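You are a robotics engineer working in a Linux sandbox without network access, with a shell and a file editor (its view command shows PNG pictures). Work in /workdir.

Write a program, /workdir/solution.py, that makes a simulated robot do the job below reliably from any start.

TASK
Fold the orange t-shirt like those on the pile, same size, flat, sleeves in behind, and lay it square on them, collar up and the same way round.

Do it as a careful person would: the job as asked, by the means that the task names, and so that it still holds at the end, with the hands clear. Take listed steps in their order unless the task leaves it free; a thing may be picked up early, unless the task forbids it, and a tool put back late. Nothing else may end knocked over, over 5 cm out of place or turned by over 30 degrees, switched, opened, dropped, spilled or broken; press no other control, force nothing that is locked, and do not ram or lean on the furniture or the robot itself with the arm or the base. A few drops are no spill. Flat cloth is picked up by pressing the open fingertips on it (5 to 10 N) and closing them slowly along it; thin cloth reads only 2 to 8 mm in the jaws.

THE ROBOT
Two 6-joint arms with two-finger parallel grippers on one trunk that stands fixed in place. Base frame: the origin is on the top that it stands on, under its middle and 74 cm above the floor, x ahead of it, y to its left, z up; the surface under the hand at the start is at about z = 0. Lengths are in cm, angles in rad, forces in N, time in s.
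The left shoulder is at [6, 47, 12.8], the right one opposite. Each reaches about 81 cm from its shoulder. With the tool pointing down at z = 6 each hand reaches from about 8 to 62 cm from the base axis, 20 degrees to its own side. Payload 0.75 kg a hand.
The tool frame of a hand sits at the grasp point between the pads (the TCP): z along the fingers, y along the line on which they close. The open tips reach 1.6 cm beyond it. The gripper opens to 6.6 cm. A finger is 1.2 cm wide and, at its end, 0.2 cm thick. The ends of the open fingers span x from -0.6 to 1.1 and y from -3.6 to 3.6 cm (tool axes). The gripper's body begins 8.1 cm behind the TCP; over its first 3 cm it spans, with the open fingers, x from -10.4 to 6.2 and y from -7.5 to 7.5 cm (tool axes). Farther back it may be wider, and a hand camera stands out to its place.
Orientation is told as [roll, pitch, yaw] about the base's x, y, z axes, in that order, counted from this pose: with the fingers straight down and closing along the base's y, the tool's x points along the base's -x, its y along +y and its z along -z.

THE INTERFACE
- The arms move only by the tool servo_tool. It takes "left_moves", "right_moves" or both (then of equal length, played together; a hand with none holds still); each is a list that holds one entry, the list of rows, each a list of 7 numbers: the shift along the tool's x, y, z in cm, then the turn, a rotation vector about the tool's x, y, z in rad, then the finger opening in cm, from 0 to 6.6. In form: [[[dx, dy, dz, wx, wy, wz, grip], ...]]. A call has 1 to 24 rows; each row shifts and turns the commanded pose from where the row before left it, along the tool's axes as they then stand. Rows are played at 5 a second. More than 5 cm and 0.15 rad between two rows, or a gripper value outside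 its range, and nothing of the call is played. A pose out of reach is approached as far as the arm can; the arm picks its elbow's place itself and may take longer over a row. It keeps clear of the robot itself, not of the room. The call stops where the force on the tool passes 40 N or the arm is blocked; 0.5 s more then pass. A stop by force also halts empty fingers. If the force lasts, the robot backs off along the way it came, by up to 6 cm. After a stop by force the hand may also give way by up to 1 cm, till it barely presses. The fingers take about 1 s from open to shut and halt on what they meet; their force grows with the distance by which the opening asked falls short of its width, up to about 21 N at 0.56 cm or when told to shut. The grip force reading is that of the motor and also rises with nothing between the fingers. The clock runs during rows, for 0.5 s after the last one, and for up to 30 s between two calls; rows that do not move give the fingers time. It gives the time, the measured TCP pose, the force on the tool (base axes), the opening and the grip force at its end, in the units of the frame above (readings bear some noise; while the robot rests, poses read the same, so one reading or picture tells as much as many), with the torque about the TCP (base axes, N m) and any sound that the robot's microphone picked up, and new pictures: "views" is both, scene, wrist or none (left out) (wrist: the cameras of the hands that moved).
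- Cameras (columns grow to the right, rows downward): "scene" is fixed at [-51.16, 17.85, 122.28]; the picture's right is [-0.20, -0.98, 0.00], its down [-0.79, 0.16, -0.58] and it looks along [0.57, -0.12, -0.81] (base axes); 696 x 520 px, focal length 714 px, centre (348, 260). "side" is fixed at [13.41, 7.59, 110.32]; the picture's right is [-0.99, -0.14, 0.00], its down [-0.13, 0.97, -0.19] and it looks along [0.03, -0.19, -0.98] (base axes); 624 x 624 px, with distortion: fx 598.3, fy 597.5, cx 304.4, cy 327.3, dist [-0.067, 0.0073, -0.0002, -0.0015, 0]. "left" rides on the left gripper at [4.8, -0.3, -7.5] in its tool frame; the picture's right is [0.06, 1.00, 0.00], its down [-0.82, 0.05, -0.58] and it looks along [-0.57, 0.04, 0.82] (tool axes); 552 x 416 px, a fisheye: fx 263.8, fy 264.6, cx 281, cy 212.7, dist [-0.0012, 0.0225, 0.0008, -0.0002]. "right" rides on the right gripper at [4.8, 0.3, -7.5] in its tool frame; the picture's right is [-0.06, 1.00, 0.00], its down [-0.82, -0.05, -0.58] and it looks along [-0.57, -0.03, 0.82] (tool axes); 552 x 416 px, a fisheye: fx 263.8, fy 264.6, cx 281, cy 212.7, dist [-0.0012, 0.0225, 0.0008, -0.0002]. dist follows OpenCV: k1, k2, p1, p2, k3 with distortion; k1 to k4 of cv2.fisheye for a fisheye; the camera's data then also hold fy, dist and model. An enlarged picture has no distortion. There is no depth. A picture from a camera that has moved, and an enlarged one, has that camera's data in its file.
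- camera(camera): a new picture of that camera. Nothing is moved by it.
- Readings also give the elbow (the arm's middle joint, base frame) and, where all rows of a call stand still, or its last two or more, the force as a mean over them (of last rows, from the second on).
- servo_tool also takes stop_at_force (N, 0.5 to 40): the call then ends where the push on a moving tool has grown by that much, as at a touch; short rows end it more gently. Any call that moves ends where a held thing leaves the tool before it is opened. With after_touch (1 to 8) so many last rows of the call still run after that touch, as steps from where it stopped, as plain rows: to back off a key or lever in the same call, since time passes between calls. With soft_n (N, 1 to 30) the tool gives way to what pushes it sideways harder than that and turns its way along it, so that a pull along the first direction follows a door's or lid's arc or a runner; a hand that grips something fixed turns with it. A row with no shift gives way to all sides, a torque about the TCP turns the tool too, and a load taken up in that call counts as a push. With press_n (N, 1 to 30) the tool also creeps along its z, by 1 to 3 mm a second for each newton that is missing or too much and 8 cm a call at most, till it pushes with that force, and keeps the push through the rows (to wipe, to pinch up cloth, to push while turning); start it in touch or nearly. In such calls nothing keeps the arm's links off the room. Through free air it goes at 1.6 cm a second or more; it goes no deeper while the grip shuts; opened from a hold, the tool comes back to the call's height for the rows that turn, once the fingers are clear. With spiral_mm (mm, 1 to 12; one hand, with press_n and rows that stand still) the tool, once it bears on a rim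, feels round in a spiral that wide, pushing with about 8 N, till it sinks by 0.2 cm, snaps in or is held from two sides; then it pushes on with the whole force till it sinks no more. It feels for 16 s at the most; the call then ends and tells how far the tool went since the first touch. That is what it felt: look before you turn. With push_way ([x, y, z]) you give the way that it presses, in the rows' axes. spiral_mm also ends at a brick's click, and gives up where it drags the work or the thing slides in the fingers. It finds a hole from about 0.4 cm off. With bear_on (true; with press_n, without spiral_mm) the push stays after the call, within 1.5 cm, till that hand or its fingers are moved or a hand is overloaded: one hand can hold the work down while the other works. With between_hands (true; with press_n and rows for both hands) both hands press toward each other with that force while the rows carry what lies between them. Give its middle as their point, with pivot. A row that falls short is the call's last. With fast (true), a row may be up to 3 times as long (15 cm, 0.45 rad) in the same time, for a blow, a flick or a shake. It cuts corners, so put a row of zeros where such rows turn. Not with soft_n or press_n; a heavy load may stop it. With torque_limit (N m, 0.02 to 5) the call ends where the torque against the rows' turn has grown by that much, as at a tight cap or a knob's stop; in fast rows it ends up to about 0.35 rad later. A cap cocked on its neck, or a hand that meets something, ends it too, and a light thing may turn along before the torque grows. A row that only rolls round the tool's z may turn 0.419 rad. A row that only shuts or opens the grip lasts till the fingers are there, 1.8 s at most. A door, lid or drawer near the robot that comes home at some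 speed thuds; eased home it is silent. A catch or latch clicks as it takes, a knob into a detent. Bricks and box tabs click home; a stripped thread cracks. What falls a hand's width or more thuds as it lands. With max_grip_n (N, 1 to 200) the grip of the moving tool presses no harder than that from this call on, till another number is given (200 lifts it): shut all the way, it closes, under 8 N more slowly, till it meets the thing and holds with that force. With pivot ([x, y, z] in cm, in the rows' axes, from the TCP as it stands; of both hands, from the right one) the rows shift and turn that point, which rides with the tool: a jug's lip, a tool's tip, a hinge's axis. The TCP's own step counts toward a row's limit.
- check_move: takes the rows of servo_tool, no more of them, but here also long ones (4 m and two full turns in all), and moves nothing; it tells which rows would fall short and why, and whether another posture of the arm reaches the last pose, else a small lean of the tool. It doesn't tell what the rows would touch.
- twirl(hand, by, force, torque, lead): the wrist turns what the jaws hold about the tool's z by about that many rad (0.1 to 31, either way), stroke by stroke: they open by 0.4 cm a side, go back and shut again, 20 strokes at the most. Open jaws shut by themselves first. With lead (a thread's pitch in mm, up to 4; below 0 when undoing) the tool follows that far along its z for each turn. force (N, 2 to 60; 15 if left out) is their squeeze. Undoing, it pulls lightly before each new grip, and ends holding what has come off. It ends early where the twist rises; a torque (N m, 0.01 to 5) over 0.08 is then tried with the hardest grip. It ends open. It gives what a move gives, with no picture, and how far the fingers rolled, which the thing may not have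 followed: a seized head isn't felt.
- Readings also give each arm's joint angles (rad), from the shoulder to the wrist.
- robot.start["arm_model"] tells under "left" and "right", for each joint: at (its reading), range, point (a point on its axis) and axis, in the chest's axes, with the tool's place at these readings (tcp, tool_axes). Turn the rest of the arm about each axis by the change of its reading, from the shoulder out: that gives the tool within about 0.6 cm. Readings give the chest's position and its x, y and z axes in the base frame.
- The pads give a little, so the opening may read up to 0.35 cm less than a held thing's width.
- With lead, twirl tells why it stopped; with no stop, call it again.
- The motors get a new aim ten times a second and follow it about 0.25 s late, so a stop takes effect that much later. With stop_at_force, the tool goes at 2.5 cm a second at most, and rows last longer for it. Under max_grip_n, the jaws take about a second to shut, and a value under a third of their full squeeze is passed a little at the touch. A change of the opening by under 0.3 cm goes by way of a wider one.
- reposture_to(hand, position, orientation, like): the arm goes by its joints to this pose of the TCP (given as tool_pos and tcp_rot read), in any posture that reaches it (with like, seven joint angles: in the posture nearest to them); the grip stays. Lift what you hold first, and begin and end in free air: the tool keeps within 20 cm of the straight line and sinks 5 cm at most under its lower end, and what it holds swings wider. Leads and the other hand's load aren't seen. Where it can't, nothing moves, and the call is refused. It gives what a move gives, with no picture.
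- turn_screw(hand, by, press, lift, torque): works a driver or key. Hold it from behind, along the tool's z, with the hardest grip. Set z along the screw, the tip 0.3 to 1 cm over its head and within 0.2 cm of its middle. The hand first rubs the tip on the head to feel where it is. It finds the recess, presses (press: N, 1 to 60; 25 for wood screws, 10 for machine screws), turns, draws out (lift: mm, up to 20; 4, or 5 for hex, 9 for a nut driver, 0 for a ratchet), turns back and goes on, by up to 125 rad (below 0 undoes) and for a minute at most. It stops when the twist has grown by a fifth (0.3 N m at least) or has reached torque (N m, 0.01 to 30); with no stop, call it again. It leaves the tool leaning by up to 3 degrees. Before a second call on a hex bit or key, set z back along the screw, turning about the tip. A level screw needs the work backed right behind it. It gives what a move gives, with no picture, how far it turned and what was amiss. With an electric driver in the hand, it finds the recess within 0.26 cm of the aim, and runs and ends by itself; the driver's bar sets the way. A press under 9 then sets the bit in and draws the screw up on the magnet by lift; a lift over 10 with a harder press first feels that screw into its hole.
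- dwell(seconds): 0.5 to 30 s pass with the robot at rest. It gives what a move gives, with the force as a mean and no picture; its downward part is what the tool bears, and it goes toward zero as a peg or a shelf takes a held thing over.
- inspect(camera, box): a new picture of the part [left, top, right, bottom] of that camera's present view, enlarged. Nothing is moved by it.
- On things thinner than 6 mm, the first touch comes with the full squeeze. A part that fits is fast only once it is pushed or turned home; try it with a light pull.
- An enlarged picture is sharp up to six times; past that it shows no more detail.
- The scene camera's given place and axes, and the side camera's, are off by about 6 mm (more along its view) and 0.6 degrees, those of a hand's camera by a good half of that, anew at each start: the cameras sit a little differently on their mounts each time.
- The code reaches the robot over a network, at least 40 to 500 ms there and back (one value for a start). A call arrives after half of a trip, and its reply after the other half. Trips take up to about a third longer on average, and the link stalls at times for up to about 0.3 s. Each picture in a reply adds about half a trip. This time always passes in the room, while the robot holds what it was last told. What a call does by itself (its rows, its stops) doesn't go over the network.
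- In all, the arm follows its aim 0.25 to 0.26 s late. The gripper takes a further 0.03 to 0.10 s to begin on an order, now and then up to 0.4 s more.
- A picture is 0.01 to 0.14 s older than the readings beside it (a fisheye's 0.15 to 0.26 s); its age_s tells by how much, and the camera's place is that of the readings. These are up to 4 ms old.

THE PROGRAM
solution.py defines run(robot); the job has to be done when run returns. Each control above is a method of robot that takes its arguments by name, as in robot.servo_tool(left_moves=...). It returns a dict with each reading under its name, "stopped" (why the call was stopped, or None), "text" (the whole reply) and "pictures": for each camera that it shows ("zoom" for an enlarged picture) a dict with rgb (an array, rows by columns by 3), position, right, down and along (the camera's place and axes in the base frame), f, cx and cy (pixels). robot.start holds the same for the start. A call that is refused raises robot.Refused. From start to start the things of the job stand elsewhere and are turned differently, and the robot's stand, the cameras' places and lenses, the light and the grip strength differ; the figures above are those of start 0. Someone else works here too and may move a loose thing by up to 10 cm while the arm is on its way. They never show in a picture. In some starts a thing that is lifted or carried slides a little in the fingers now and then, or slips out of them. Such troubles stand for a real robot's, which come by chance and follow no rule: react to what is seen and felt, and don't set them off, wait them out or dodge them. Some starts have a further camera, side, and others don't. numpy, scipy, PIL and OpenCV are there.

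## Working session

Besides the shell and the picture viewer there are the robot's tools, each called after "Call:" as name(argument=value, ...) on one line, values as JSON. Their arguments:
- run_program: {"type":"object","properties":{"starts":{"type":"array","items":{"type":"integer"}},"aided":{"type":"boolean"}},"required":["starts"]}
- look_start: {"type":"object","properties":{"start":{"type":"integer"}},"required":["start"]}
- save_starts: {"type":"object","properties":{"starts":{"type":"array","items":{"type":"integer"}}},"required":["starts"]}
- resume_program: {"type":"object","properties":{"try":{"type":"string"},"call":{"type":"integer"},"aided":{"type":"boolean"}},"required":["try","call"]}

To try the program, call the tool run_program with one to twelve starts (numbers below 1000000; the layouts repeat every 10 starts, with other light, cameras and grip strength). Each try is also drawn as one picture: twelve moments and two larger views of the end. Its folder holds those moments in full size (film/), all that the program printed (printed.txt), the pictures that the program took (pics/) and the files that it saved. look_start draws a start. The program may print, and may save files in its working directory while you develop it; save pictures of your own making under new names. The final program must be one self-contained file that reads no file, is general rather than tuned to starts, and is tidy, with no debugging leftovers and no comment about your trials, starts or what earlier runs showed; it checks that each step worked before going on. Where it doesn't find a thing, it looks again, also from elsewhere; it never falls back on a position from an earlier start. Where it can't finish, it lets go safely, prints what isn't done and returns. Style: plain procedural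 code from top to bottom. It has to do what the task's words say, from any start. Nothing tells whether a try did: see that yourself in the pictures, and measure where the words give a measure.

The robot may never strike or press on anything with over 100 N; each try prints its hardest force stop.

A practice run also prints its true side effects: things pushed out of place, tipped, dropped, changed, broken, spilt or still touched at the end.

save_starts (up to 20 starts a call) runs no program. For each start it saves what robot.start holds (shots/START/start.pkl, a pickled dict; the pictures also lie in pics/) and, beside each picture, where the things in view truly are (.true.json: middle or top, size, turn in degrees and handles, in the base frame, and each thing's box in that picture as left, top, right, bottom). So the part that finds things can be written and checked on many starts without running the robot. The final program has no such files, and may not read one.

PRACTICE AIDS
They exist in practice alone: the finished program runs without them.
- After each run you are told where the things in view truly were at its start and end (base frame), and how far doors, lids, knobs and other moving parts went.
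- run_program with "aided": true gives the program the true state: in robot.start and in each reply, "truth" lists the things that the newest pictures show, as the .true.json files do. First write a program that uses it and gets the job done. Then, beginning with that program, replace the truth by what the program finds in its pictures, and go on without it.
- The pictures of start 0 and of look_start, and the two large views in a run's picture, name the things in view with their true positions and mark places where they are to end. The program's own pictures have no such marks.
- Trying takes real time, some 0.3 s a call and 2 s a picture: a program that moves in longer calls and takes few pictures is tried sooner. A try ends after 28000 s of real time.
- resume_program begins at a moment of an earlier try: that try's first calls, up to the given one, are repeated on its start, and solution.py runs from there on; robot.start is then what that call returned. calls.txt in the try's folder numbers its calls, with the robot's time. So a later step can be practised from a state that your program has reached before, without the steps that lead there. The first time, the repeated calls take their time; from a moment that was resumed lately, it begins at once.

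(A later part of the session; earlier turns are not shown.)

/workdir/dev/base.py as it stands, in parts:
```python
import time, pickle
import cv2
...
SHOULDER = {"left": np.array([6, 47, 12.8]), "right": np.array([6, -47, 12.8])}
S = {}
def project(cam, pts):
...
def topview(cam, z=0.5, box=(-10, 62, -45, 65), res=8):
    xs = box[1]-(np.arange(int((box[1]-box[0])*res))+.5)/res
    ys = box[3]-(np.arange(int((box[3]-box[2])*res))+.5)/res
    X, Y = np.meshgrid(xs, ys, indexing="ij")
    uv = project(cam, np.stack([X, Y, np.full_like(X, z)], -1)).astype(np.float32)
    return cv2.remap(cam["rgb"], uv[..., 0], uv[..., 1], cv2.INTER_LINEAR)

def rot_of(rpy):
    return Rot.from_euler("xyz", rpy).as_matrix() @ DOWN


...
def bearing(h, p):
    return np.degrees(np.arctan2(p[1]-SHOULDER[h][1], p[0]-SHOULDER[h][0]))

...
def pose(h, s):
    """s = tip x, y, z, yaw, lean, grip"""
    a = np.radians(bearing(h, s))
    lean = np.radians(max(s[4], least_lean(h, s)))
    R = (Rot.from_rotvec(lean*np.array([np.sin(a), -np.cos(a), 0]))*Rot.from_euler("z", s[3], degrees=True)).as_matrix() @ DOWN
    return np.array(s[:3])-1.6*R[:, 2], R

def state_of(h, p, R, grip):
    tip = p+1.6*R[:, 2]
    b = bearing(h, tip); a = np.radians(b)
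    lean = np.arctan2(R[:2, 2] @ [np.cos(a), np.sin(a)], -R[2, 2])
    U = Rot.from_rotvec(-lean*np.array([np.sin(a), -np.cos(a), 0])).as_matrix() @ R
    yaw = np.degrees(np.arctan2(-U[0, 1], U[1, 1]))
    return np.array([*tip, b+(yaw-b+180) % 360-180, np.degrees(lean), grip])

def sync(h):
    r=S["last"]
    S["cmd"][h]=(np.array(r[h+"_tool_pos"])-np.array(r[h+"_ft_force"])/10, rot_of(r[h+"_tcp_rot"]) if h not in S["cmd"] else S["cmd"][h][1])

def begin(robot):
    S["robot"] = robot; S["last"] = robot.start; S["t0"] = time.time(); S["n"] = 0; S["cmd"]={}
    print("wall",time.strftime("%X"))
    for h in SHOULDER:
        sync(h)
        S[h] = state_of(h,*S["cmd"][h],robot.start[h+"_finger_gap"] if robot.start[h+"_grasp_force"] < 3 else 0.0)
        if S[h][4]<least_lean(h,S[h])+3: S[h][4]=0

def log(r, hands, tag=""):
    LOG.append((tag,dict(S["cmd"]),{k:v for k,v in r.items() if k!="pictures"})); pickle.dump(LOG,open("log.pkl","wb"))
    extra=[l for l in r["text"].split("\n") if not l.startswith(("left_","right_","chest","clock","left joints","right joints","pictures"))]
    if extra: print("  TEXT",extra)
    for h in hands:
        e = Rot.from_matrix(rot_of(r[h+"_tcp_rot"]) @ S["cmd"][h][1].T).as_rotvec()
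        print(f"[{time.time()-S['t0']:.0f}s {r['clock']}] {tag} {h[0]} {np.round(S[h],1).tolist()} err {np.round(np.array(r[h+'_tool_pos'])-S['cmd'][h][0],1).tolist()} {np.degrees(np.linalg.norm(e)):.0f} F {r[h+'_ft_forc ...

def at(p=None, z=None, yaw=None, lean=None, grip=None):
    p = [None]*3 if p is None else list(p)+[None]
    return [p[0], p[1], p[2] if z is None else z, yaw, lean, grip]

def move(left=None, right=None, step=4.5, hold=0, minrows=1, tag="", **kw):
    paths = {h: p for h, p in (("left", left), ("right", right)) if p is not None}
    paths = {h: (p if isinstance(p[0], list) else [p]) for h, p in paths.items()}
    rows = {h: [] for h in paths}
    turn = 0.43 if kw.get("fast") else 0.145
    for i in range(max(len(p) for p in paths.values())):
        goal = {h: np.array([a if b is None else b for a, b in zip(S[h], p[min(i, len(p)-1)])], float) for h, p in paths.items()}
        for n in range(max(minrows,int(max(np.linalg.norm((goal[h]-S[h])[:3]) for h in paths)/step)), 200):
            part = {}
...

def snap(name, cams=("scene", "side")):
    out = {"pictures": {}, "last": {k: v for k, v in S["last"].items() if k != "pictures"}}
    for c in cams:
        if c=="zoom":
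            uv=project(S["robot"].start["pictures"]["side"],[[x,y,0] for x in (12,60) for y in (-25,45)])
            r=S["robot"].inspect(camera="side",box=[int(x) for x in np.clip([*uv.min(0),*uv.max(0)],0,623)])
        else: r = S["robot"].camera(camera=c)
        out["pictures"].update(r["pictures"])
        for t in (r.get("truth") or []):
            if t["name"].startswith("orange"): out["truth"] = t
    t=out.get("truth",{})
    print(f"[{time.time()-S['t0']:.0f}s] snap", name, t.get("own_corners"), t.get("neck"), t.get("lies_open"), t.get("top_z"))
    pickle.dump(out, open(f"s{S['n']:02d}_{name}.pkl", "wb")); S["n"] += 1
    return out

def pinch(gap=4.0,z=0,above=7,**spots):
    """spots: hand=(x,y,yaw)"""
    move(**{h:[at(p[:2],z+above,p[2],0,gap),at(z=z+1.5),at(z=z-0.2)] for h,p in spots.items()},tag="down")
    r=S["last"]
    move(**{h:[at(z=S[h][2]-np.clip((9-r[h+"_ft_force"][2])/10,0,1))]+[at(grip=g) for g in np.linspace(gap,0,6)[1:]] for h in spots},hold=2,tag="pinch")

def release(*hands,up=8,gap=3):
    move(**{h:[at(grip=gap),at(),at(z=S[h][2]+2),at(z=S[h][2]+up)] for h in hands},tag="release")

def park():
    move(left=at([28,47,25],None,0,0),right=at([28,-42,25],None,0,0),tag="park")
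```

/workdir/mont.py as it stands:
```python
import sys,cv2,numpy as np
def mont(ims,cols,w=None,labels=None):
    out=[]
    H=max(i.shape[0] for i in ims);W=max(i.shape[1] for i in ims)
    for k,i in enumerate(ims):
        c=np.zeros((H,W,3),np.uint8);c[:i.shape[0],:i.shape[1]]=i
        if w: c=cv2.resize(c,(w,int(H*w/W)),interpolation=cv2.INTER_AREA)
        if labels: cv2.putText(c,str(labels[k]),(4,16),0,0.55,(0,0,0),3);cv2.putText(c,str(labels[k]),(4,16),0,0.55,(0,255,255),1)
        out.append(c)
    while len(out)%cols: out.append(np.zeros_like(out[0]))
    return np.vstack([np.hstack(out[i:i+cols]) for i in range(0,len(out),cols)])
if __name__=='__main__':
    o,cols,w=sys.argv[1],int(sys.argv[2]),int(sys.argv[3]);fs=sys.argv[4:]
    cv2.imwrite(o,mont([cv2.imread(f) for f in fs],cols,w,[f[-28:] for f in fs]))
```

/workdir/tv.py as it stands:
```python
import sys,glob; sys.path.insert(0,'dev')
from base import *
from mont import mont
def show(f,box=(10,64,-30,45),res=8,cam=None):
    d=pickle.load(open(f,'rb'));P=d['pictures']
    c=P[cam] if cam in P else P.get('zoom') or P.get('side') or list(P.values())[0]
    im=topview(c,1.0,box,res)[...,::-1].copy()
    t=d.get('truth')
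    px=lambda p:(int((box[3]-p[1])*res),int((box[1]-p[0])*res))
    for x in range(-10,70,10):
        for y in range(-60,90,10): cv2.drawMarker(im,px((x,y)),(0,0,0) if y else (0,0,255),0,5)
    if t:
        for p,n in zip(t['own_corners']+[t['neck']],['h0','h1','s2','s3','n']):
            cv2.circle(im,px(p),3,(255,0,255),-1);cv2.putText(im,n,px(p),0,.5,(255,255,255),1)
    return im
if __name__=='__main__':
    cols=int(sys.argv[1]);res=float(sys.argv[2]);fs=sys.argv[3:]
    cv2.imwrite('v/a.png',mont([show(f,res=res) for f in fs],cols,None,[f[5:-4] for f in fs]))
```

View /workdir/v/a.png

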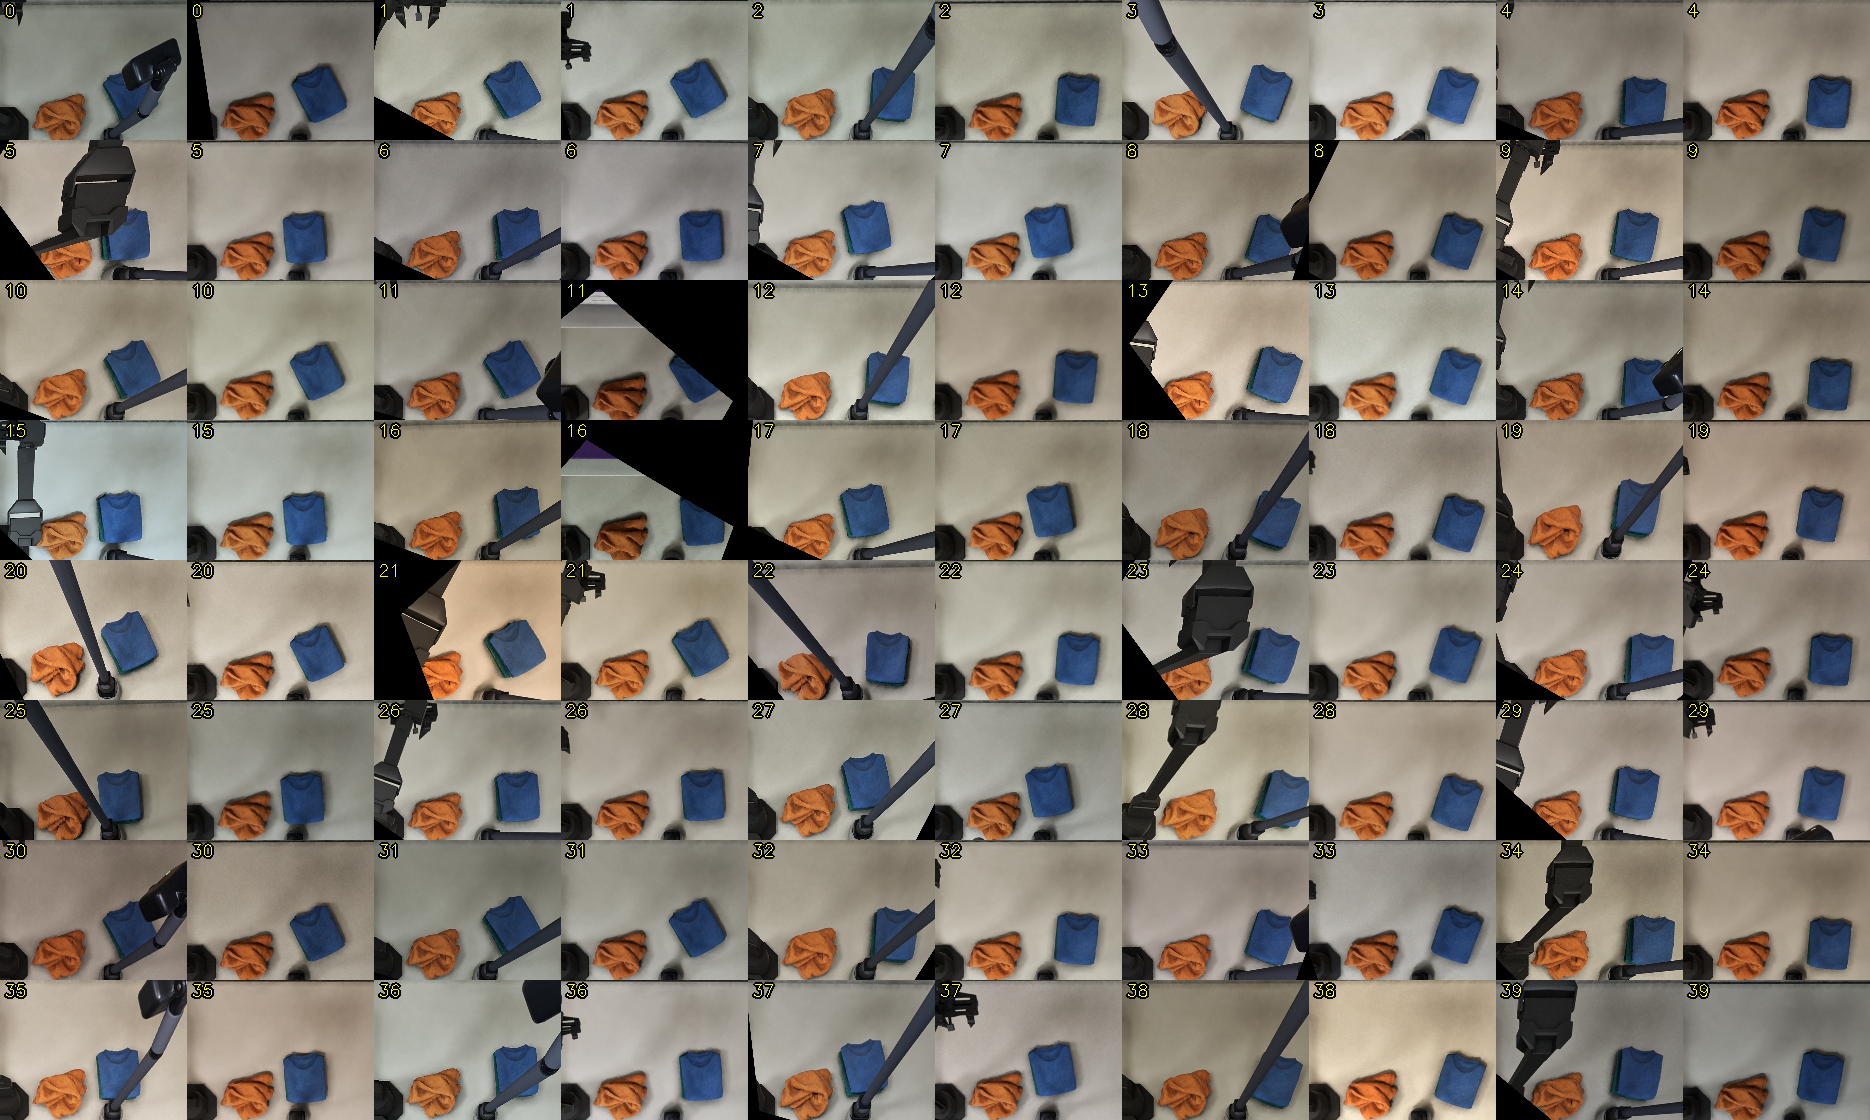

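View /workdir/v/b.png

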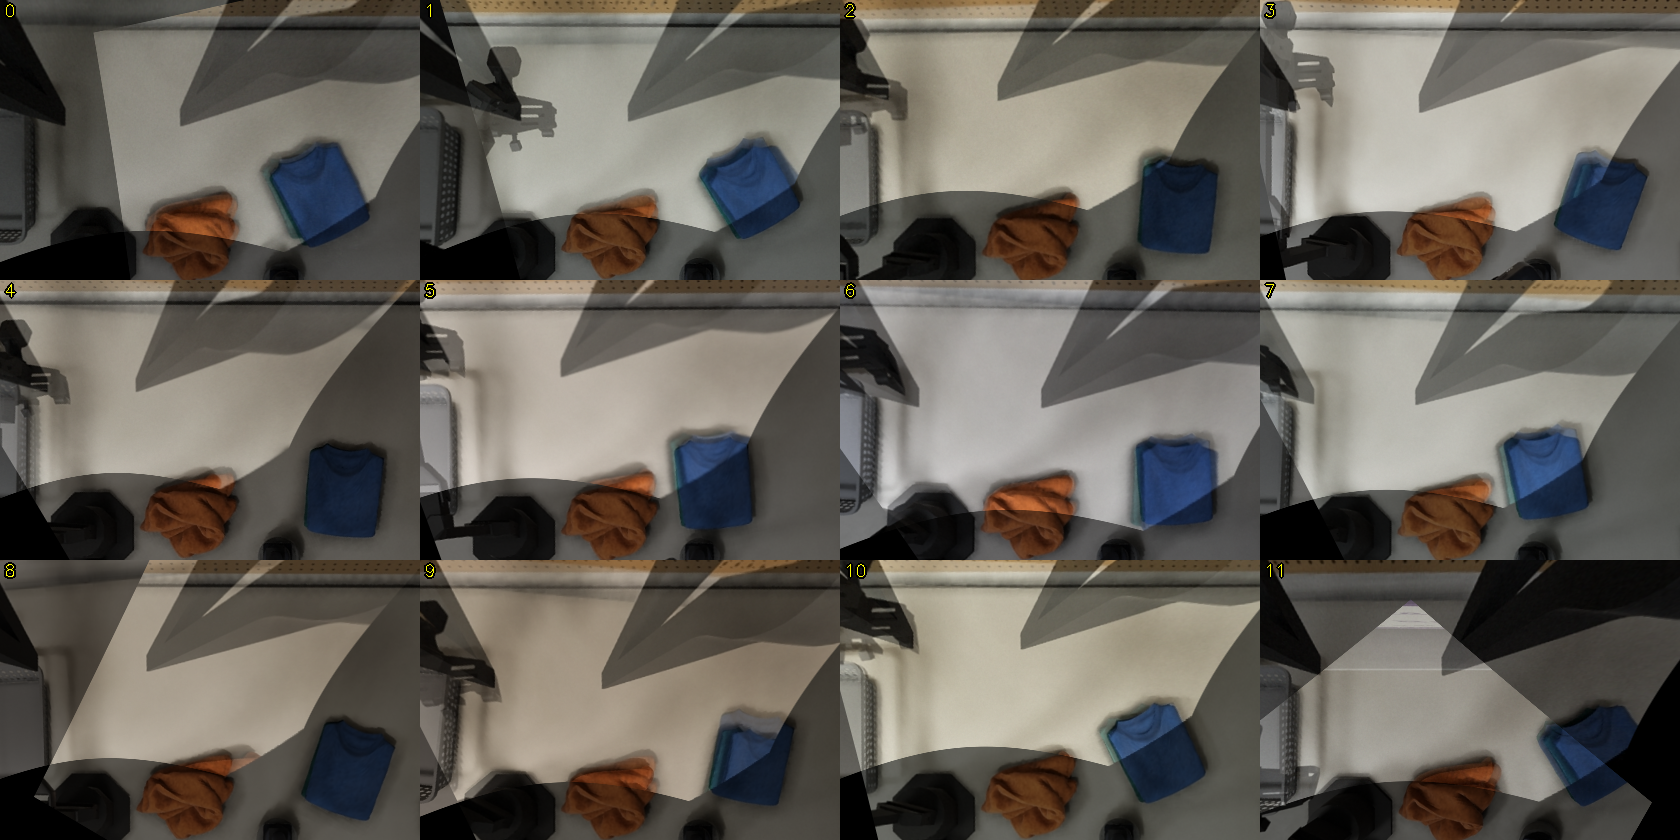

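```bash
cd /workdir; cat > t.py <<'E'
import sys,glob; sys.path.insert(0,'dev')
from base import *
np.set_printoptions(precision=3,suppress=True,linewidth=150)
def fk(m,q):
    R=np.eye(3);t=np.zeros(3);ax=[];pt=[]
    for i in (0,1,3,4,5,6):
        a=R@m['axis'][i];p=R@m['point'][i]+t
        ax.append(a);pt.append(p)
        Q=Rot.from_rotvec(a*(q[i]-m['at'][i])).as_matrix()
        R=Q@R;t=Q@(t-p)+p
    tcp=R@m['tcp']+t
    return tcp+[0,0,12.8],np.array([[*np.cross(a,(tcp-p)/100),*a] for a,p in zip(ax,pt)]).T
for d in sorted(glob.glob('runs/005*')):
  for h in ('left','right'):
    m=pickle.load(open('shots/%s/start.pkl'%d.split('start')[1],'rb'))['arm_model'][h]
    L=pickle.load(open(d+'/log.pkl','rb'));T=[];Q=[];A=[];B=[]
    for tag,cmd,r in L:
        if r['stopped']: break
        p,J=fk(m,r[h+'_joint angles'])
        e=np.r_[(np.array(r[h+'_tool_pos'])-cmd[h][0])/100,Rot.from_matrix(rot_of(r[h+'_tcp_rot'])@cmd[h][1].T).as_rotvec()]
        T.append(J.T@np.r_[r[h+'_ft_force'],r[h+'_torque']]);Q.append(np.linalg.solve(J,e))
        # unknown rigid offset of the command frame
        c=cmd[h][0]/100
        G=np.block([[np.eye(3),-np.cross(np.eye(3),c)],[np.zeros((3,3)),np.eye(3)]])
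        W=np.array([1,1,1,.2,.2,.2])
        A.append(np.c_[J*T[-1],G]*W[:,None]);B.append(e*W)
    T=np.array(T);Q=np.array(Q)
    x=np.linalg.lstsq(np.vstack(A),np.hstack(B),rcond=None)[0]
    print(d,h,len(T),'K',1/x[:6],'res cm',(np.vstack(A)@x-np.hstack(B)).reshape(-1,6).std(0)*100,x[6:])
print(np.c_[T,Q])
E
python t.py
```

```text
runs/005_start1 left 10 K [ 116.379  139.558 -722.467 -104.306  291.26    32.11 ] res cm [0.204 0.173 0.246 0.14  0.195 0.048] [ 0.    -0.001 -0.003  0.001  0.002  0.002]
runs/005_start1 right 10 K [ 137.542  169.664 -557.05  -234.288  427.736   21.773] res cm [0.183 0.089 0.246 0.124 0.08  0.06 ] [ 0.002 -0.002 -0.006 -0.015 -0.004  0.002]
runs/005_start2 left 15 K [ 111.517  113.86  -680.257  274.874  702.785   15.923] res cm [0.206 0.27  0.276 0.142 0.115 0.095] [ 0.001 -0.001 -0.006  0.009  0.     0.005]
runs/005_start2 right 15 K [  88.86   126.896 -242.339 -403.539  217.56    23.69 ] res cm [0.159 0.283 0.325 0.136 0.107 0.084] [ 0.003 -0.002 -0.008 -0.014 -0.005 -0.002]
runs/005_start4 left 15 K [   83.16    142.464 -1389.18   -186.909  1041.557    18.426] res cm [0.2   0.209 0.336 0.152 0.154 0.086] [ 0.     0.002 -0.005  0.011  0.002  0.002]
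runs/005_start4 right 15 K [ 162.33   196.61  2009.688  388.755 2179.473   18.891] res cm [0.134 0.183 0.278 0.114 0.077 0.066] [ 0.001 -0.002 -0.007 -0.012 -0.003  0.001]
[[ 0.137  1.197  3.233  0.119  2.208  0.09   0.004  0.006 -0.001 -0.01   0.009  0.013]
 [-0.24   1.189  1.432 -0.207  0.079 -0.068  0.012  0.009  0.012 -0.012 -0.002  0.01 ]
 [-1.167  0.878  2.169 -0.287  1.859  0.051 -0.002  0.024 -0.037 -0.018  0.038  0.013]
 [ 0.326 -0.406 -2.257  0.169 -1.362  0.062  0.007  0.016 -0.021 -0.009  0.007  0.01 ]
 [-0.194 -0.552 -1.188 -0.086 -0.91   0.124  0.012  0.011  0.003 -0.019  0.005  0.011]
 [ 0.465 -1.565 -1.272  0.111 -0.184 -0.07   0.009  0.004 -0.017 -0.01   0.008  0.005]
 [ 0.119 -1.511 -1.356 -0.027 -0.293 -0.06   0.008  0.003 -0.012 -0.009  0.005  0.005]
 [ 0.092 -0.892 -0.707 -0.049 -0.072 -0.06   0.008  0.004 -0.011 -0.009  0.005  0.004]
 [ 0.408 -0.574 -0.006  0.11   0.34  -0.05   0.006  0.006 -0.009 -0.009  0.005  0.004]
 [ 0.098 -3.144 -2.067  0.022 -0.343  0.099  0.006  0.003 -0.013 -0.016  0.011  0.008]
 [ 0.6   -3.925 -1.704  0.347  0.281  0.002  0.006 -0.002 -0.015 -0.013  0.006  0.007]
 [ 0.006  1.061  0.35   0.033 -0.303  0.094  0.018  0.02  -0.    -0.018  0.001  0.014]
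 [-0.258  0.076 -2.653 -0.167 -1.75  -0.071 -0.002  0.017 -0.003 -0.01  -0.003 -0.   ]
 [-0.075  1.747  1.517 -0.033  0.137 -0.019 -0.001  0.008  0.021 -0.011 -0.002  0.001]
 [ 0.066  0.981  1.443 -0.009  0.026 -0.09   0.008  0.009  0.014 -0.003 -0.012 -0.004]]
```

```bash
cd /workdir; python - <<'E'
s=open('dev/base.py').read()
a=s.index("def move(");b=s.index("def snap(")
s=s[:a]+'''def plan(paths, step, turn, minrows):
    """states per row"""
    track = {h: [] for h in paths}
    now = {h: S[h] for h in paths}
    for i in range(max(len(p) for p in paths.values())):
        goal = {h: np.array([a if b is None else b for a, b in zip(now[h], p[min(i, len(p)-1)])], float) for h, p in paths.items()}
        for n in range(max(minrows, int(max(np.linalg.norm((goal[h]-now[h])[:3]) for h in paths)/step)), 200):
            part = {h: np.linspace(now[h], goal[h], n+1) for h in paths}
            a = np.vstack([rows_of(pose(h, now[h]), h, part[h][1:]) for h in paths])
            if np.linalg.norm(a[:, :3], axis=1).max() <= step and np.linalg.norm(a[:, 3:6], axis=1).max() <= turn: break
        for h in paths: track[h] += list(part[h][1:])
        now = goal
    return track

def rows_of(start, h, states):
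    rows = []
    p, R = start
    for s in states:
        p1, R1 = pose(h, s)
        rows.append([*(R.T @ (p1-p)), *Rot.from_matrix(R.T @ R1).as_rotvec(), np.clip(s[5], 0, 6.6)])
        p, R = p1, R1
    return np.array(rows)

def move(left=None, right=None, step=4.5, hold=0, minrows=1, tag="", **kw):
    paths = {h: p for h, p in (("left", left), ("right", right)) if p is not None}
    paths = {h: (p if isinstance(p[0], list) else [p]) for h, p in paths.items()}
    k = 3 if kw.get("fast") else 1
    track = plan(paths, step, 0.135*k, minrows)
    for h in paths: track[h] += [track[h][-1]]*hold
    stops = 0
    while len(track[h]):
        first = np.vstack([rows_of(S["cmd"][h], h, track[h][:1]) for h in paths])
        if np.linalg.norm(first[:, :3], axis=1).max() > 4.95*k or np.linalg.norm(first[:, 3:6], axis=1).max() > .149*k:
            lead = plan({h: [list(track[h][0])] for h in paths}, 2.5, 0.06, 2)
            track = {h: lead[h]+track[h][1:] for h in paths}
        r = S["robot"].servo_tool(**{h+"_moves": [rows_of(S["cmd"][h], h, track[h][:24]).tolist()] for h in paths}, **kw)
        S["last"] = r
        done = min(24, len(track[h]))
        if r["stopped"]:
            done = int(re.search(r"row (\\d+)", r["stopped"]).group(1)) if "row" in r["stopped"] else done
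            stops += 1
        for h in paths:
            S[h] = track[h][done-1].copy(); S["cmd"][h] = pose(h, S[h]); track[h] = track[h][done:]
        if r["stopped"]:
            log(r, paths, tag)
            for h in paths:
                sync(h); S[h][:3] = state_of(h, *S["cmd"][h], 0)[:3]
            if stops > 2: break
    log(r, paths, tag)
    return r

'''+s[b:]
a=s.index("def sync(");b=s.index("def begin(")
s=s[:a]+'''def sync(h):
    r=S["last"]
    S["cmd"][h]=(np.array(r[h+"_tool_pos"]), rot_of(r[h+"_tcp_rot"]))

def say(*a):
    with open("log.txt","a") as f: print(*a,file=f)

'''+s[b:].replace("print(","say(")
s=s.replace("import time, pickle","import time, pickle, re")
s=s.replace('''        sync(h)
        S[h] = state_of''','''        sync(h); S["cmd"][h][0][2]+=0.5
        S[h] = state_of''')
s+='''
BOX=(-8,62,-40,56);RES=5
def to_xy(px): 
    px=np.asarray(px,float); return np.stack([BOX[1]-(px[...,1]+.5)/RES,BOX[3]-(px[...,0]+.5)/RES],-1)
def orange(im):
    r,g,b=cv2.GaussianBlur(im,(3,3),0).astype(float).transpose(2,0,1)
    return (r>1.38*g+4)&(r>1.8*b+4)
def outline(cam):
    m=orange(topview(cam,0.7,BOX,RES)).astype(np.uint8)
    m=cv2.morphologyEx(m,cv2.MORPH_CLOSE,np.ones((3,3),np.uint8))
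    c=max(cv2.findContours(m,cv2.RETR_EXTERNAL,cv2.CHAIN_APPROX_NONE)[0],key=cv2.contourArea)
    m=np.zeros_like(m);cv2.drawContours(m,[c],0,1,-1)
    return to_xy(c[:,0]),to_xy(np.argwhere(m)[:,::-1])
def unit(v): return np.asarray(v,float)/np.linalg.norm(v)
def inward(pts,p,r=4):
    return unit(pts[np.linalg.norm(pts-p,axis=1)<r].mean(0)-p)
def yaw_near(h,p,d):
    b=bearing(h,p); return b+(np.degrees(np.arctan2(d[1],d[0]))-b+90)%180-90
def start_no():
    import os; return int(os.getcwd().split("start")[-1])
'''
open('dev/base.py','w').write(s)
E
cat > dev/e4.py <<'E'
def calpics(name):
    out={"last":{k:v for k,v in S["last"].items() if k!="pictures"}}
    for h in SHOULDER:
        for c in ("side","scene"):
            cam=S["robot"].start["pictures"][c];H,W=cam["rgb"].shape[:2]
            p=np.array(S["last"][h+"_tool_pos"]);u,v=project(cam,p);w=10*cam["f"]/np.linalg.norm(p-cam["position"])
            if w<u<W-w and w<v<H-w: out[h,c]=S["robot"].inspect(camera=c,box=[int(u-w),int(v-w),int(u+w),int(v+w)])["pictures"]["zoom"]
        out[h]=S["robot"].camera(camera=h)["pictures"][h]
    pickle.dump(out,open(name+".pkl","wb"))

def run(robot):
    begin(robot); n=start_no()
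    for i,(a,b) in enumerate((([48,12,2],[48,-12,2]),([32,28,2],[20,-22,7]))):
        move(left=[at(a,15,bearing("left",a),25,4),at(a)],right=[at(b,15,bearing("right",b),25,4),at(b)],tag="cal"); calpics(f"cal{i}")
    c,pts=outline(robot.start["pictures"]["side"])
    p=c[np.argmax(np.linalg.norm(c-pts.mean(0),axis=1)+.1*c[:,0])];d=inward(pts,p);p=p+2*d;say("tip",p,d)
    move(left=at(z=14),right=[at(z=15),at([35,-30,15])])
    pinch(left=(*p,yaw_near("left",p,d)),gap=5,above=12)
    move(left=[at([24,15,22]),at([42,-2,50],None,-50),at([46,-6,46]),at([46,-3,38]),at([46,10,16]),at([46,32,3],None,-30,30)],step=4)
    c,pts=outline(snap("laid",("side",))["pictures"]["side"])
    p=c[np.argmax(np.linalg.norm(c-S["left"][:2],axis=1))];d=inward(pts,p);p=p+2*d
    D=np.linalg.norm(S["left"][:2]-p); say("diag",D,p)
    pinch(right=(*p,yaw_near("right",p,d)))
    d=20.5
    move(left=[at([46,30,16]),at([50,d,36],None,-60)],right=[at([46,30-D+2,16]),at([50,-d,36],None,60)],tag="spread")
    move(left=[at([54,d,28]),at([52,d,20]),at([44,d,7]),at([36,d,2],lean=30)],right=[at([54,-d,28]),at([52,-d,20]),at([44,-d,7]),at([38,-d,2],lean=30)],step=4)
    A=n%2==0; fwd=n%4<2
    h="right" if A else "left"; sg=-1 if A else 1
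    move(**{h:[at(grip=4),at(),at([36,sg*(d+3),5]),at([32,sg*36,18])]})
    c,pts=outline(snap("diag",("zoom",))["pictures"]["zoom"])
    cuff=c[np.argmax(c@[1,-.7])];neck=c[np.argmax(c@[1,.5])]
    if A:
        dd=inward(pts,cuff);p=cuff+2*dd
        pinch(right=(*p,np.clip(yaw_near("right",p,dd),20,85)))
        move(left=[at([40,20,15]),at([40,20,42],None,-80,0)],right=[at([48,-12,15]),at([40,-20,42],None,80,0)],tag="spread")
        for d in (22,23.5,25): move(left=at([40,d]),right=at([40,-d]),tag="stretch")
        d=23
    else:
        p=neck+5*unit(cuff-neck);p=c[np.argmin(np.linalg.norm(c-p,axis=1))];p=p+1.2*inward(pts,p)
        pinch(left=(*p,-60))
        move(left=[at([48,12,15]),at([40,14,44],None,-80,0)],right=[at([40,-16,15]),at([40,-14,44],None,80,0)],tag="spread")
        for d in (15.5,17,18.5): move(left=at([40,d]),right=at([40,-d]),tag="stretch")
        d=16.5
    say("regrasp",p)
    snap("spread",("scene",))
    e=unit([1,.45]);f=np.array([-e[1],e[0]]);o=np.array([38,14])
    way=[(-8,38),(-12,30),(-6,20),(4,7),(11,2)]
    if not fwd: way=[(4,38),(9,30),(5,20),(-5,7),(-13,3)]
    move(left=[at(o+e*a+f*d,z,-50) for a,z in way],right=[at(o+e*a-f*d,z+(0 if fwd else 3),90) for a,z in way],step=4)
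    release("left","right"); park()
    snap("flat",("zoom",))
E
cat dev/base.py dev/e4.py > solution.py; cat > fake.py <<'E'
import pickle,os,sys,numpy as np
src=open('/workdir/solution.py').read()
n=sys.argv[1] if len(sys.argv)>1 else '2'
os.makedirs('/tmp/f/x_start'+n,exist_ok=True);os.chdir('/tmp/f/x_start'+n);os.system('rm -f *')
st=pickle.load(open(f'/workdir/shots/{n}/start.pkl','rb'))
class R:
    start=st; Refused=ValueError; rows=0; calls=0
    def servo_tool(s,**k):
        for h in('left','right'):
            if h+'_moves' in k:
                a=np.array(k[h+'_moves'][0]);m=3 if k.get('fast') else 1
                assert 1<=len(a)<=24 and np.linalg.norm(a[:,:3],axis=1).max()<=5*m and np.linalg.norm(a[:,3:6],axis=1).max()<=.15*m
        s.rows+=len(a);s.calls+=1
        return st
    def camera(s,camera): return dict(st,pictures={camera:st['pictures'][camera]})
    def inspect(s,camera,box): return dict(st,pictures={'zoom':st['pictures'][camera]})
g={};exec(src,g);r=R();g['run'](r);print('ok',r.rows*.2+r.calls*.8,'s')
E
python fake.py 2; python fake.py 3
```

```text
ok 72.0 s
ok 66.80000000000001 s
```

Call:
run_program(starts=[0,1,2,3,4,5,6,7,8,9,10,15], aided=true)

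```text
start 0: the program ran to its end; ended at 79 s after 37 calls; force stops 0; side effects: none; picture: runs/007_start0/film.png
truly, at the start (base frame, cm): orange t-shirt middle [11.1, 21.4, 2.6], its own corners (two of the hem, then the upper outer ends) [[12.9, 20.7, 0.1], [9.5, 26.5, 0.1], [7.3, 30.1, 0.5], [17.8, 14.1, 0.1]], the middle of its top edge [11.1, 32.9, 0.1], 24% lying open; wool dryer ball middle [51.4, -43.0, 3.3], turned -94.0 degrees
truly, at the end (base frame, cm): orange t-shirt middle [41.3, 18.2, 1.0], its own corners (two of the hem, then the upper outer ends) [[33.3, 13.9, 0.2], [53.3, 1.7, 0.2], [35.8, -1.4, 1.4], [37.7, 37.2, 1.4]], the middle of its top edge [30.5, 23.2, 0.2], 46% lying open; wool dryer ball middle [51.4, -43.0, 3.3], turned -94.0 degrees; shirt basket middle [25.4, 72.0, 3.8], turned 0.0 degrees; folded blue t-shirt middle [21.4, -9.1, 3.1], turned -64.0 degrees; wool dryer ball middle [50.4, 73.0, 3.3], turned -93.0 degrees; folded teal t-shirt middle [22.1, -8.6, 1.0], turned -66.0 degrees

start 1: the program ran to its end; ended at 82 s after 37 calls; force stops 0; side effects: none; picture: runs/007_start1/film.png
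truly, at the start (base frame, cm): orange t-shirt middle [11.1, 21.4, 2.6], its own corners (two of the hem, then the upper outer ends) [[12.9, 20.7, 0.1], [9.5, 26.5, 0.1], [7.3, 30.1, 0.5], [17.8, 14.1, 0.1]], the middle of its top edge [11.1, 32.9, 0.1], 24% lying open; wool dryer ball middle [51.4, -43.0, 3.3], turned -94.0 degrees; folded blue t-shirt middle [22.7, -12.1, 3.1], turned -59.0 degrees; folded teal t-shirt middle [23.3, -11.6, 1.0], turned -62.0 degrees
truly, at the end (base frame, cm): orange t-shirt middle [38.9, 20.0, 1.4], its own corners (two of the hem, then the upper outer ends) [[46.1, 20.8, 0.3], [51.8, 3.0, 1.6], [28.0, 18.8, 0.1], [20.2, 30.3, 1.5]], the middle of its top edge [40.9, 35.3, 0.9], 38% lying open; wool dryer ball middle [51.4, -43.0, 3.3], turned -94.0 degrees; shirt basket middle [25.4, 72.0, 3.8], turned 0.0 degrees; folded blue t-shirt middle [22.7, -12.1, 3.1], turned -59.0 degrees; folded teal t-shirt middle [23.3, -11.6, 1.0], turned -62.0 degrees

start 2: the program ran to its end; ended at 73 s after 37 calls; force stops 0; side effects: kid tee is still touched; picture: runs/007_start2/film.png
truly, at the start (base frame, cm): orange t-shirt middle [11.1, 21.4, 2.6], its own corners (two of the hem, then the upper outer ends) [[12.9, 20.7, 0.1], [9.5, 26.5, 0.1], [7.3, 30.1, 0.5], [17.8, 14.1, 0.1]], the middle of its top edge [11.1, 32.9, 0.1], 24% lying open; wool dryer ball middle [51.4, -43.0, 3.3], turned -94.0 degrees; shirt basket middle [25.4, 72.0, 3.8], turned 0.0 degrees; folded blue t-shirt middle [18.6, -14.0, 3.1], turned -95.0 degrees; folded teal t-shirt middle [19.6, -14.2, 1.0], turned -98.0 degrees; wool dryer ball middle [50.4, 73.0, 3.3], turned -93.0 degrees
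truly, at the end (base frame, cm): orange t-shirt middle [27.6, 35.5, 5.5], its own corners (two of the hem, then the upper outer ends) [[42.5, 37.1, 0.2], [25.5, 13.2, 1.1], [30.5, 20.5, 0.1], [26.0, 49.9, 22.0]], the middle of its top edge [31.2, 45.9, 1.8], 36% lying open; wool dryer ball middle [51.4, -43.0, 3.3], turned -94.0 degrees; shirt basket middle [25.4, 72.0, 3.8], turned 0.0 degrees; folded blue t-shirt middle [18.6, -14.0, 3.1], turned -95.0 degrees; folded teal t-shirt middle [19.6, -14.2, 1.0], turned -98.0 degrees; wool dryer ball middle [50.4, 73.0, 3.3], turned -93.0 degrees

start 3: the program ran to its end; ended at 77 s after 37 calls; force stops 0; side effects: none; picture: runs/007_start3/film.png
truly, at the start (base frame, cm): orange t-shirt middle [11.1, 21.4, 2.6], its own corners (two of the hem, then the upper outer ends) [[12.9, 20.7, 0.1], [9.5, 26.5, 0.1], [7.3, 30.1, 0.5], [17.8, 14.1, 0.1]], the middle of its top edge [11.1, 32.9, 0.1], 24% lying open; wool dryer ball middle [51.4, -43.0, 3.3], turned -94.0 degrees; folded blue t-shirt middle [20.0, -15.9, 3.1], turned -109.0 degrees; folded teal t-shirt middle [20.9, -15.7, 1.0], turned -111.0 degrees; shirt basket middle [25.4, 72.0, 3.8], turned 0.0 degrees
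truly, at the end (base frame, cm): orange t-shirt middle [32.4, 15.4, 0.7], its own corners (two of the hem, then the upper outer ends) [[49.5, 1.1, 0.2], [33.6, -7.9, 0.6], [35.5, 25.8, 1.2], [34.1, 30.8, 0.1]], the middle of its top edge [19.4, 30.3, 0.2], 61% lying open; wool dryer ball middle [51.4, -43.0, 3.3], turned -94.0 degrees; shirt basket middle [25.4, 72.0, 3.8], turned 0.0 degrees; folded blue t-shirt middle [20.0, -15.9, 3.1], turned -109.0 degrees; folded teal t-shirt middle [20.9, -15.7, 1.0], turned -111.0 degrees; wool dryer ball middle [50.4, 73.0, 3.3], turned -93.0 degrees

start 4: the program ran to its end; ended at 68 s after 37 calls; force stops 1, the hardest at 40 N; side effects: none; picture: runs/007_start4/film.png
truly, at the start (base frame, cm): orange t-shirt middle [11.1, 21.4, 2.6], its own corners (two of the hem, then the upper outer ends) [[12.9, 20.7, 0.1], [9.5, 26.5, 0.1], [7.3, 30.1, 0.5], [17.8, 14.1, 0.1]], the middle of its top edge [11.1, 32.9, 0.1], 24% lying open; wool dryer ball middle [51.4, -43.0, 3.3], turned -94.0 degrees; shirt basket middle [25.4, 72.0, 3.8], turned 0.0 degrees; wool dryer ball middle [50.4, 73.0, 3.3], turned -93.0 degrees; folded blue t-shirt middle [16.3, -16.0, 3.1], turned -95.0 degrees; folded teal t-shirt middle [17.3, -16.2, 1.0], turned -98.0 degrees
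truly, at the end (base frame, cm): orange t-shirt middle [23.9, 33.3, 1.7], its own corners (two of the hem, then the upper outer ends) [[23.3, 37.3, 0.9], [33.5, 17.9, 0.5], [30.7, 33.4, 0.1], [37.3, 41.1, 0.1]], the middle of its top edge [15.5, 37.4, 3.4], 28% lying open; wool dryer ball middle [51.4, -43.0, 3.3], turned -94.0 degrees; shirt basket middle [25.4, 72.0, 3.8], turned 0.0 degrees; folded blue t-shirt middle [16.3, -16.0, 3.1], turned -95.0 degrees; folded teal t-shirt middle [17.3, -16.2, 1.0], turned -98.0 degrees; wool dryer ball middle [50.4, 73.0, 3.3], turned -93.0 degrees

start 5: the program ran to its end; ended at 70 s after 37 calls; force stops 0; side effects: none; picture: runs/007_start5/film.png
truly, at the start (base frame, cm): orange t-shirt middle [11.1, 21.4, 2.6], its own corners (two of the hem, then the upper outer ends) [[12.9, 20.7, 0.1], [9.5, 26.5, 0.1], [7.3, 30.1, 0.5], [17.8, 14.1, 0.1]], the middle of its top edge [11.1, 32.9, 0.1], 24% lying open; wool dryer ball middle [51.4, -43.0, 3.3], turned -94.0 degrees; shirt basket middle [25.4, 72.0, 3.8], turned 0.0 degrees; wool dryer ball middle [50.4, 73.0, 3.3], turned -93.0 degrees
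truly, at the end (base frame, cm): orange t-shirt middle [35.0, 20.0, 1.1], its own corners (two of the hem, then the upper outer ends) [[30.5, -1.5, 2.1], [55.9, 2.3, 0.7], [31.9, 27.9, 0.5], [20.3, 27.0, 1.3]], the middle of its top edge [34.5, 37.9, 0.2], 66% lying open; wool dryer ball middle [51.4, -43.0, 3.3], turned -94.0 degrees; shirt basket middle [25.4, 72.0, 3.8], turned 0.0 degrees; wool dryer ball middle [50.4, 73.0, 3.3], turned -93.0 degrees

start 6: the program ran to its end; ended at 84 s after 37 calls; force stops 0; side effects: none; picture: runs/007_start6/film.png
truly, at the start (base frame, cm): orange t-shirt middle [11.1, 21.4, 2.6], its own corners (two of the hem, then the upper outer ends) [[12.9, 20.7, 0.1], [9.5, 26.5, 0.1], [7.3, 30.1, 0.5], [17.8, 14.1, 0.1]], the middle of its top edge [11.1, 32.9, 0.1], 24% lying open; wool dryer ball middle [51.4, -43.0, 3.3], turned -94.0 degrees; folded blue t-shirt middle [19.9, -13.7, 3.1], turned -85.0 degrees; folded teal t-shirt middle [21.2, -12.9, 1.0], turned -88.0 degrees
truly, at the end (base frame, cm): orange t-shirt middle [24.9, 18.9, 1.0], its own corners (two of the hem, then the upper outer ends) [[37.6, 32.0, 0.2], [41.8, 3.1, 1.1], [29.6, -0.4, 1.1], [13.4, 39.1, 0.1]], the middle of its top edge [27.5, 22.0, 1.4], 50% lying open; wool dryer ball middle [51.4, -43.0, 3.3], turned -94.0 degrees; shirt basket middle [25.4, 72.0, 3.8], turned 0.0 degrees; folded blue t-shirt middle [19.9, -13.7, 3.1], turned -85.0 degrees; folded teal t-shirt middle [21.2, -12.9, 1.0], turned -88.0 degrees; wool dryer ball middle [50.4, 73.0, 3.3], turned -93.0 degrees

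start 7: the program ran to its end; ended at 64 s after 37 calls; force stops 0; side effects: none; picture: runs/007_start7/film.png
truly, at the start (base frame, cm): orange t-shirt middle [11.1, 21.4, 2.6], its own corners (two of the hem, then the upper outer ends) [[12.9, 20.7, 0.1], [9.5, 26.5, 0.1], [7.3, 30.1, 0.5], [17.8, 14.1, 0.1]], the middle of its top edge [11.1, 32.9, 0.1], 24% lying open; wool dryer ball middle [51.4, -43.0, 3.3], turned -94.0 degrees; shirt basket middle [25.4, 72.0, 3.8], turned 0.0 degrees; wool dryer ball middle [50.4, 73.0, 3.3], turned -93.0 degrees
truly, at the end (base frame, cm): orange t-shirt middle [32.8, 14.3, 1.4], its own corners (two of the hem, then the upper outer ends) [[45.6, -3.9, 0.2], [38.7, -6.8, 1.1], [34.3, 27.8, 0.9], [39.6, 26.5, 0.2]], the middle of its top edge [20.3, 29.6, 0.2], 47% lying open; wool dryer ball middle [51.4, -43.0, 3.3], turned -94.0 degrees; shirt basket middle [25.4, 72.0, 3.8], turned 0.0 degrees; wool dryer ball middle [50.4, 73.0, 3.3], turned -93.0 degrees

start 8: the program ran to its end; ended at 72 s after 36 calls; force stops 0; side effects: none; picture: runs/007_start8/film.png
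truly, at the start (base frame, cm): orange t-shirt middle [11.1, 21.4, 2.6], its own corners (two of the hem, then the upper outer ends) [[12.9, 20.7, 0.1], [9.5, 26.5, 0.1], [7.3, 30.1, 0.5], [17.8, 14.1, 0.1]], the middle of its top edge [11.1, 32.9, 0.1], 24% lying open; wool dryer ball middle [51.4, -43.0, 3.3], turned -94.0 degrees; shirt basket middle [25.4, 72.0, 3.8], turned 0.0 degrees; wool dryer ball middle [50.4, 73.0, 3.3], turned -93.0 degrees; folded blue t-shirt middle [17.0, -17.8, 3.1], turned -109.0 degrees; folded teal t-shirt middle [17.9, -17.6, 1.0], turned -111.0 degrees
truly, at the end (base frame, cm): orange t-shirt middle [40.1, 17.9, 0.8], its own corners (two of the hem, then the upper outer ends) [[19.4, 19.6, 0.8], [33.7, -3.4, 1.9], [52.6, 0.1, 0.3], [40.4, 39.2, 1.4]], the middle of its top edge [37.7, 19.1, 0.2], 62% lying open; wool dryer ball middle [51.4, -43.0, 3.3], turned -94.0 degrees; shirt basket middle [25.4, 72.0, 3.8], turned 0.0 degrees; folded blue t-shirt middle [17.0, -17.8, 3.1], turned -109.0 degrees; folded teal t-shirt middle [17.9, -17.6, 1.0], turned -111.0 degrees; wool dryer ball middle [50.4, 73.0, 3.3], turned -93.0 degrees

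start 9: the program ran to its end; ended at 92 s after 37 calls; force stops 0; side effects: none; picture: runs/007_start9/film.png
truly, at the start (base frame, cm): orange t-shirt middle [11.1, 21.4, 2.6], its own corners (two of the hem, then the upper outer ends) [[12.9, 20.7, 0.1], [9.5, 26.5, 0.1], [7.3, 30.1, 0.5], [17.8, 14.1, 0.1]], the middle of its top edge [11.1, 32.9, 0.1], 24% lying open; wool dryer ball middle [51.4, -43.0, 3.3], turned -94.0 degrees; folded blue t-shirt middle [20.3, -12.7, 3.1], turned -100.0 degrees; folded teal t-shirt middle [21.3, -12.9, 1.0], turned -103.0 degrees
truly, at the end (base frame, cm): orange t-shirt middle [36.2, 19.9, 0.8], its own corners (two of the hem, then the upper outer ends) [[31.7, -4.6, 0.2], [54.2, 5.8, 0.2], [31.4, 26.4, 0.1], [16.8, 25.1, 0.2]], the middle of its top edge [34.6, 35.3, 0.2], 67% lying open; wool dryer ball middle [51.4, -43.0, 3.3], turned -94.0 degrees; shirt basket middle [25.4, 72.0, 3.8], turned 0.0 degrees; folded blue t-shirt middle [20.3, -12.7, 3.1], turned -100.0 degrees; folded teal t-shirt middle [21.3, -12.9, 1.0], turned -103.0 degrees; wool dryer ball middle [50.4, 73.0, 3.3], turned -93.0 degrees

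start 10: the program ran to its end; ended at 74 s after 37 calls; force stops 0; side effects: none; picture: runs/007_start10/film.png
truly, at the start (base frame, cm): orange t-shirt middle [11.1, 21.4, 2.6], its own corners (two of the hem, then the upper outer ends) [[12.9, 20.7, 0.1], [9.5, 26.5, 0.1], [7.3, 30.1, 0.5], [17.8, 14.1, 0.1]], the middle of its top edge [11.1, 32.9, 0.1], 24% lying open; wool dryer ball middle [51.4, -43.0, 3.3], turned -94.0 degrees
truly, at the end (base frame, cm): orange t-shirt middle [30.5, 8.9, 1.5], its own corners (two of the hem, then the upper outer ends) [[37.4, 26.5, 0.4], [47.8, -0.4, 1.1], [37.2, -12.7, 0.1], [19.1, 29.2, 1.0]], the middle of its top edge [32.9, 12.8, 2.2], 50% lying open; wool dryer ball middle [51.4, -43.0, 3.3], turned -94.0 degrees; shirt basket middle [25.4, 72.0, 3.8], turned 0.0 degrees; folded blue t-shirt middle [21.4, -9.1, 3.1], turned -64.0 degrees; wool dryer ball middle [50.4, 73.0, 3.3], turned -93.0 degrees; folded teal t-shirt middle [22.1, -8.6, 1.0], turned -66.0 degrees

start 15: the program ran to its end; ended at 73 s after 37 calls; force stops 0; side effects: none; picture: runs/007_start15/film.png
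truly, at the start (base frame, cm): orange t-shirt middle [11.1, 21.4, 2.6], its own corners (two of the hem, then the upper outer ends) [[12.9, 20.7, 0.1], [9.5, 26.5, 0.1], [7.3, 30.1, 0.5], [17.8, 14.1, 0.1]], the middle of its top edge [11.1, 32.9, 0.1], 24% lying open; wool dryer ball middle [51.4, -43.0, 3.3], turned -94.0 degrees; shirt basket middle [25.4, 72.0, 3.8], turned 0.0 degrees; wool dryer ball middle [50.4, 73.0, 3.3], turned -93.0 degrees
truly, at the end (base frame, cm): orange t-shirt middle [31.7, 17.9, 0.9], its own corners (two of the hem, then the upper outer ends) [[50.3, 5.7, 0.2], [36.2, -7.5, 0.6], [32.7, 26.1, 0.8], [33.5, 35.0, 0.9]], the middle of its top edge [16.9, 31.6, 0.3], 63% lying open; wool dryer ball middle [51.4, -43.0, 3.3], turned -94.0 degrees; shirt basket middle [25.4, 72.0, 3.8], turned 0.0 degrees; wool dryer ball middle [50.4, 73.0, 3.3], turned -93.0 degrees
```

```bash
cd /workdir; for d in runs/006*; do echo $d $(grep -h wall $d/log.txt) $(grep -h "^diag" $d/log.txt) $(tail -1 $d/log.txt | cut -c1-20); grep TEXT $d/log.txt; done; python tv.py 4 6 runs/006*/s01*.pkl; cp v/a.png v/b.png; python tv.py 4 6 runs/006*/s03*.pkl
```

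```text
runs/006*grep: runs/006*/log.txt: No such file or directory
grep: runs/006*/log.txt: No such file or directory
tail: cannot open 'runs/006*/log.txt' for reading: No such file or directory
grep: runs/006*/log.txt: No such file or directory
Traceback (most recent call last):
  File "/workdir/tv.py", line 18, in <module>
    cv2.imwrite('v/a.png',mont([show(f,res=res) for f in fs],cols,None,[f[5:-4] for f in fs]))
                                ~~~~^^^^^^^^^^^
  File "/workdir/tv.py", line 5, in show
    d=pickle.load(open(f,'rb'));P=d['pictures']
                  ~~~~^^^^^^^^
FileNotFoundError: [Errno 2] No such file or directory: 'runs/006*/s01*.pkl'
Traceback (most recent call last):
  File "/workdir/tv.py", line 18, in <module>
    cv2.imwrite('v/a.png',mont([show(f,res=res) for f in fs],cols,None,[f[5:-4] for f in fs]))
                                ~~~~^^^^^^^^^^^
  File "/workdir/tv.py", line 5, in show
    d=pickle.load(open(f,'rb'));P=d['pictures']
                  ~~~~^^^^^^^^
FileNotFoundError: [Errno 2] No such file or directory: 'runs/006*/s03*.pkl'
```

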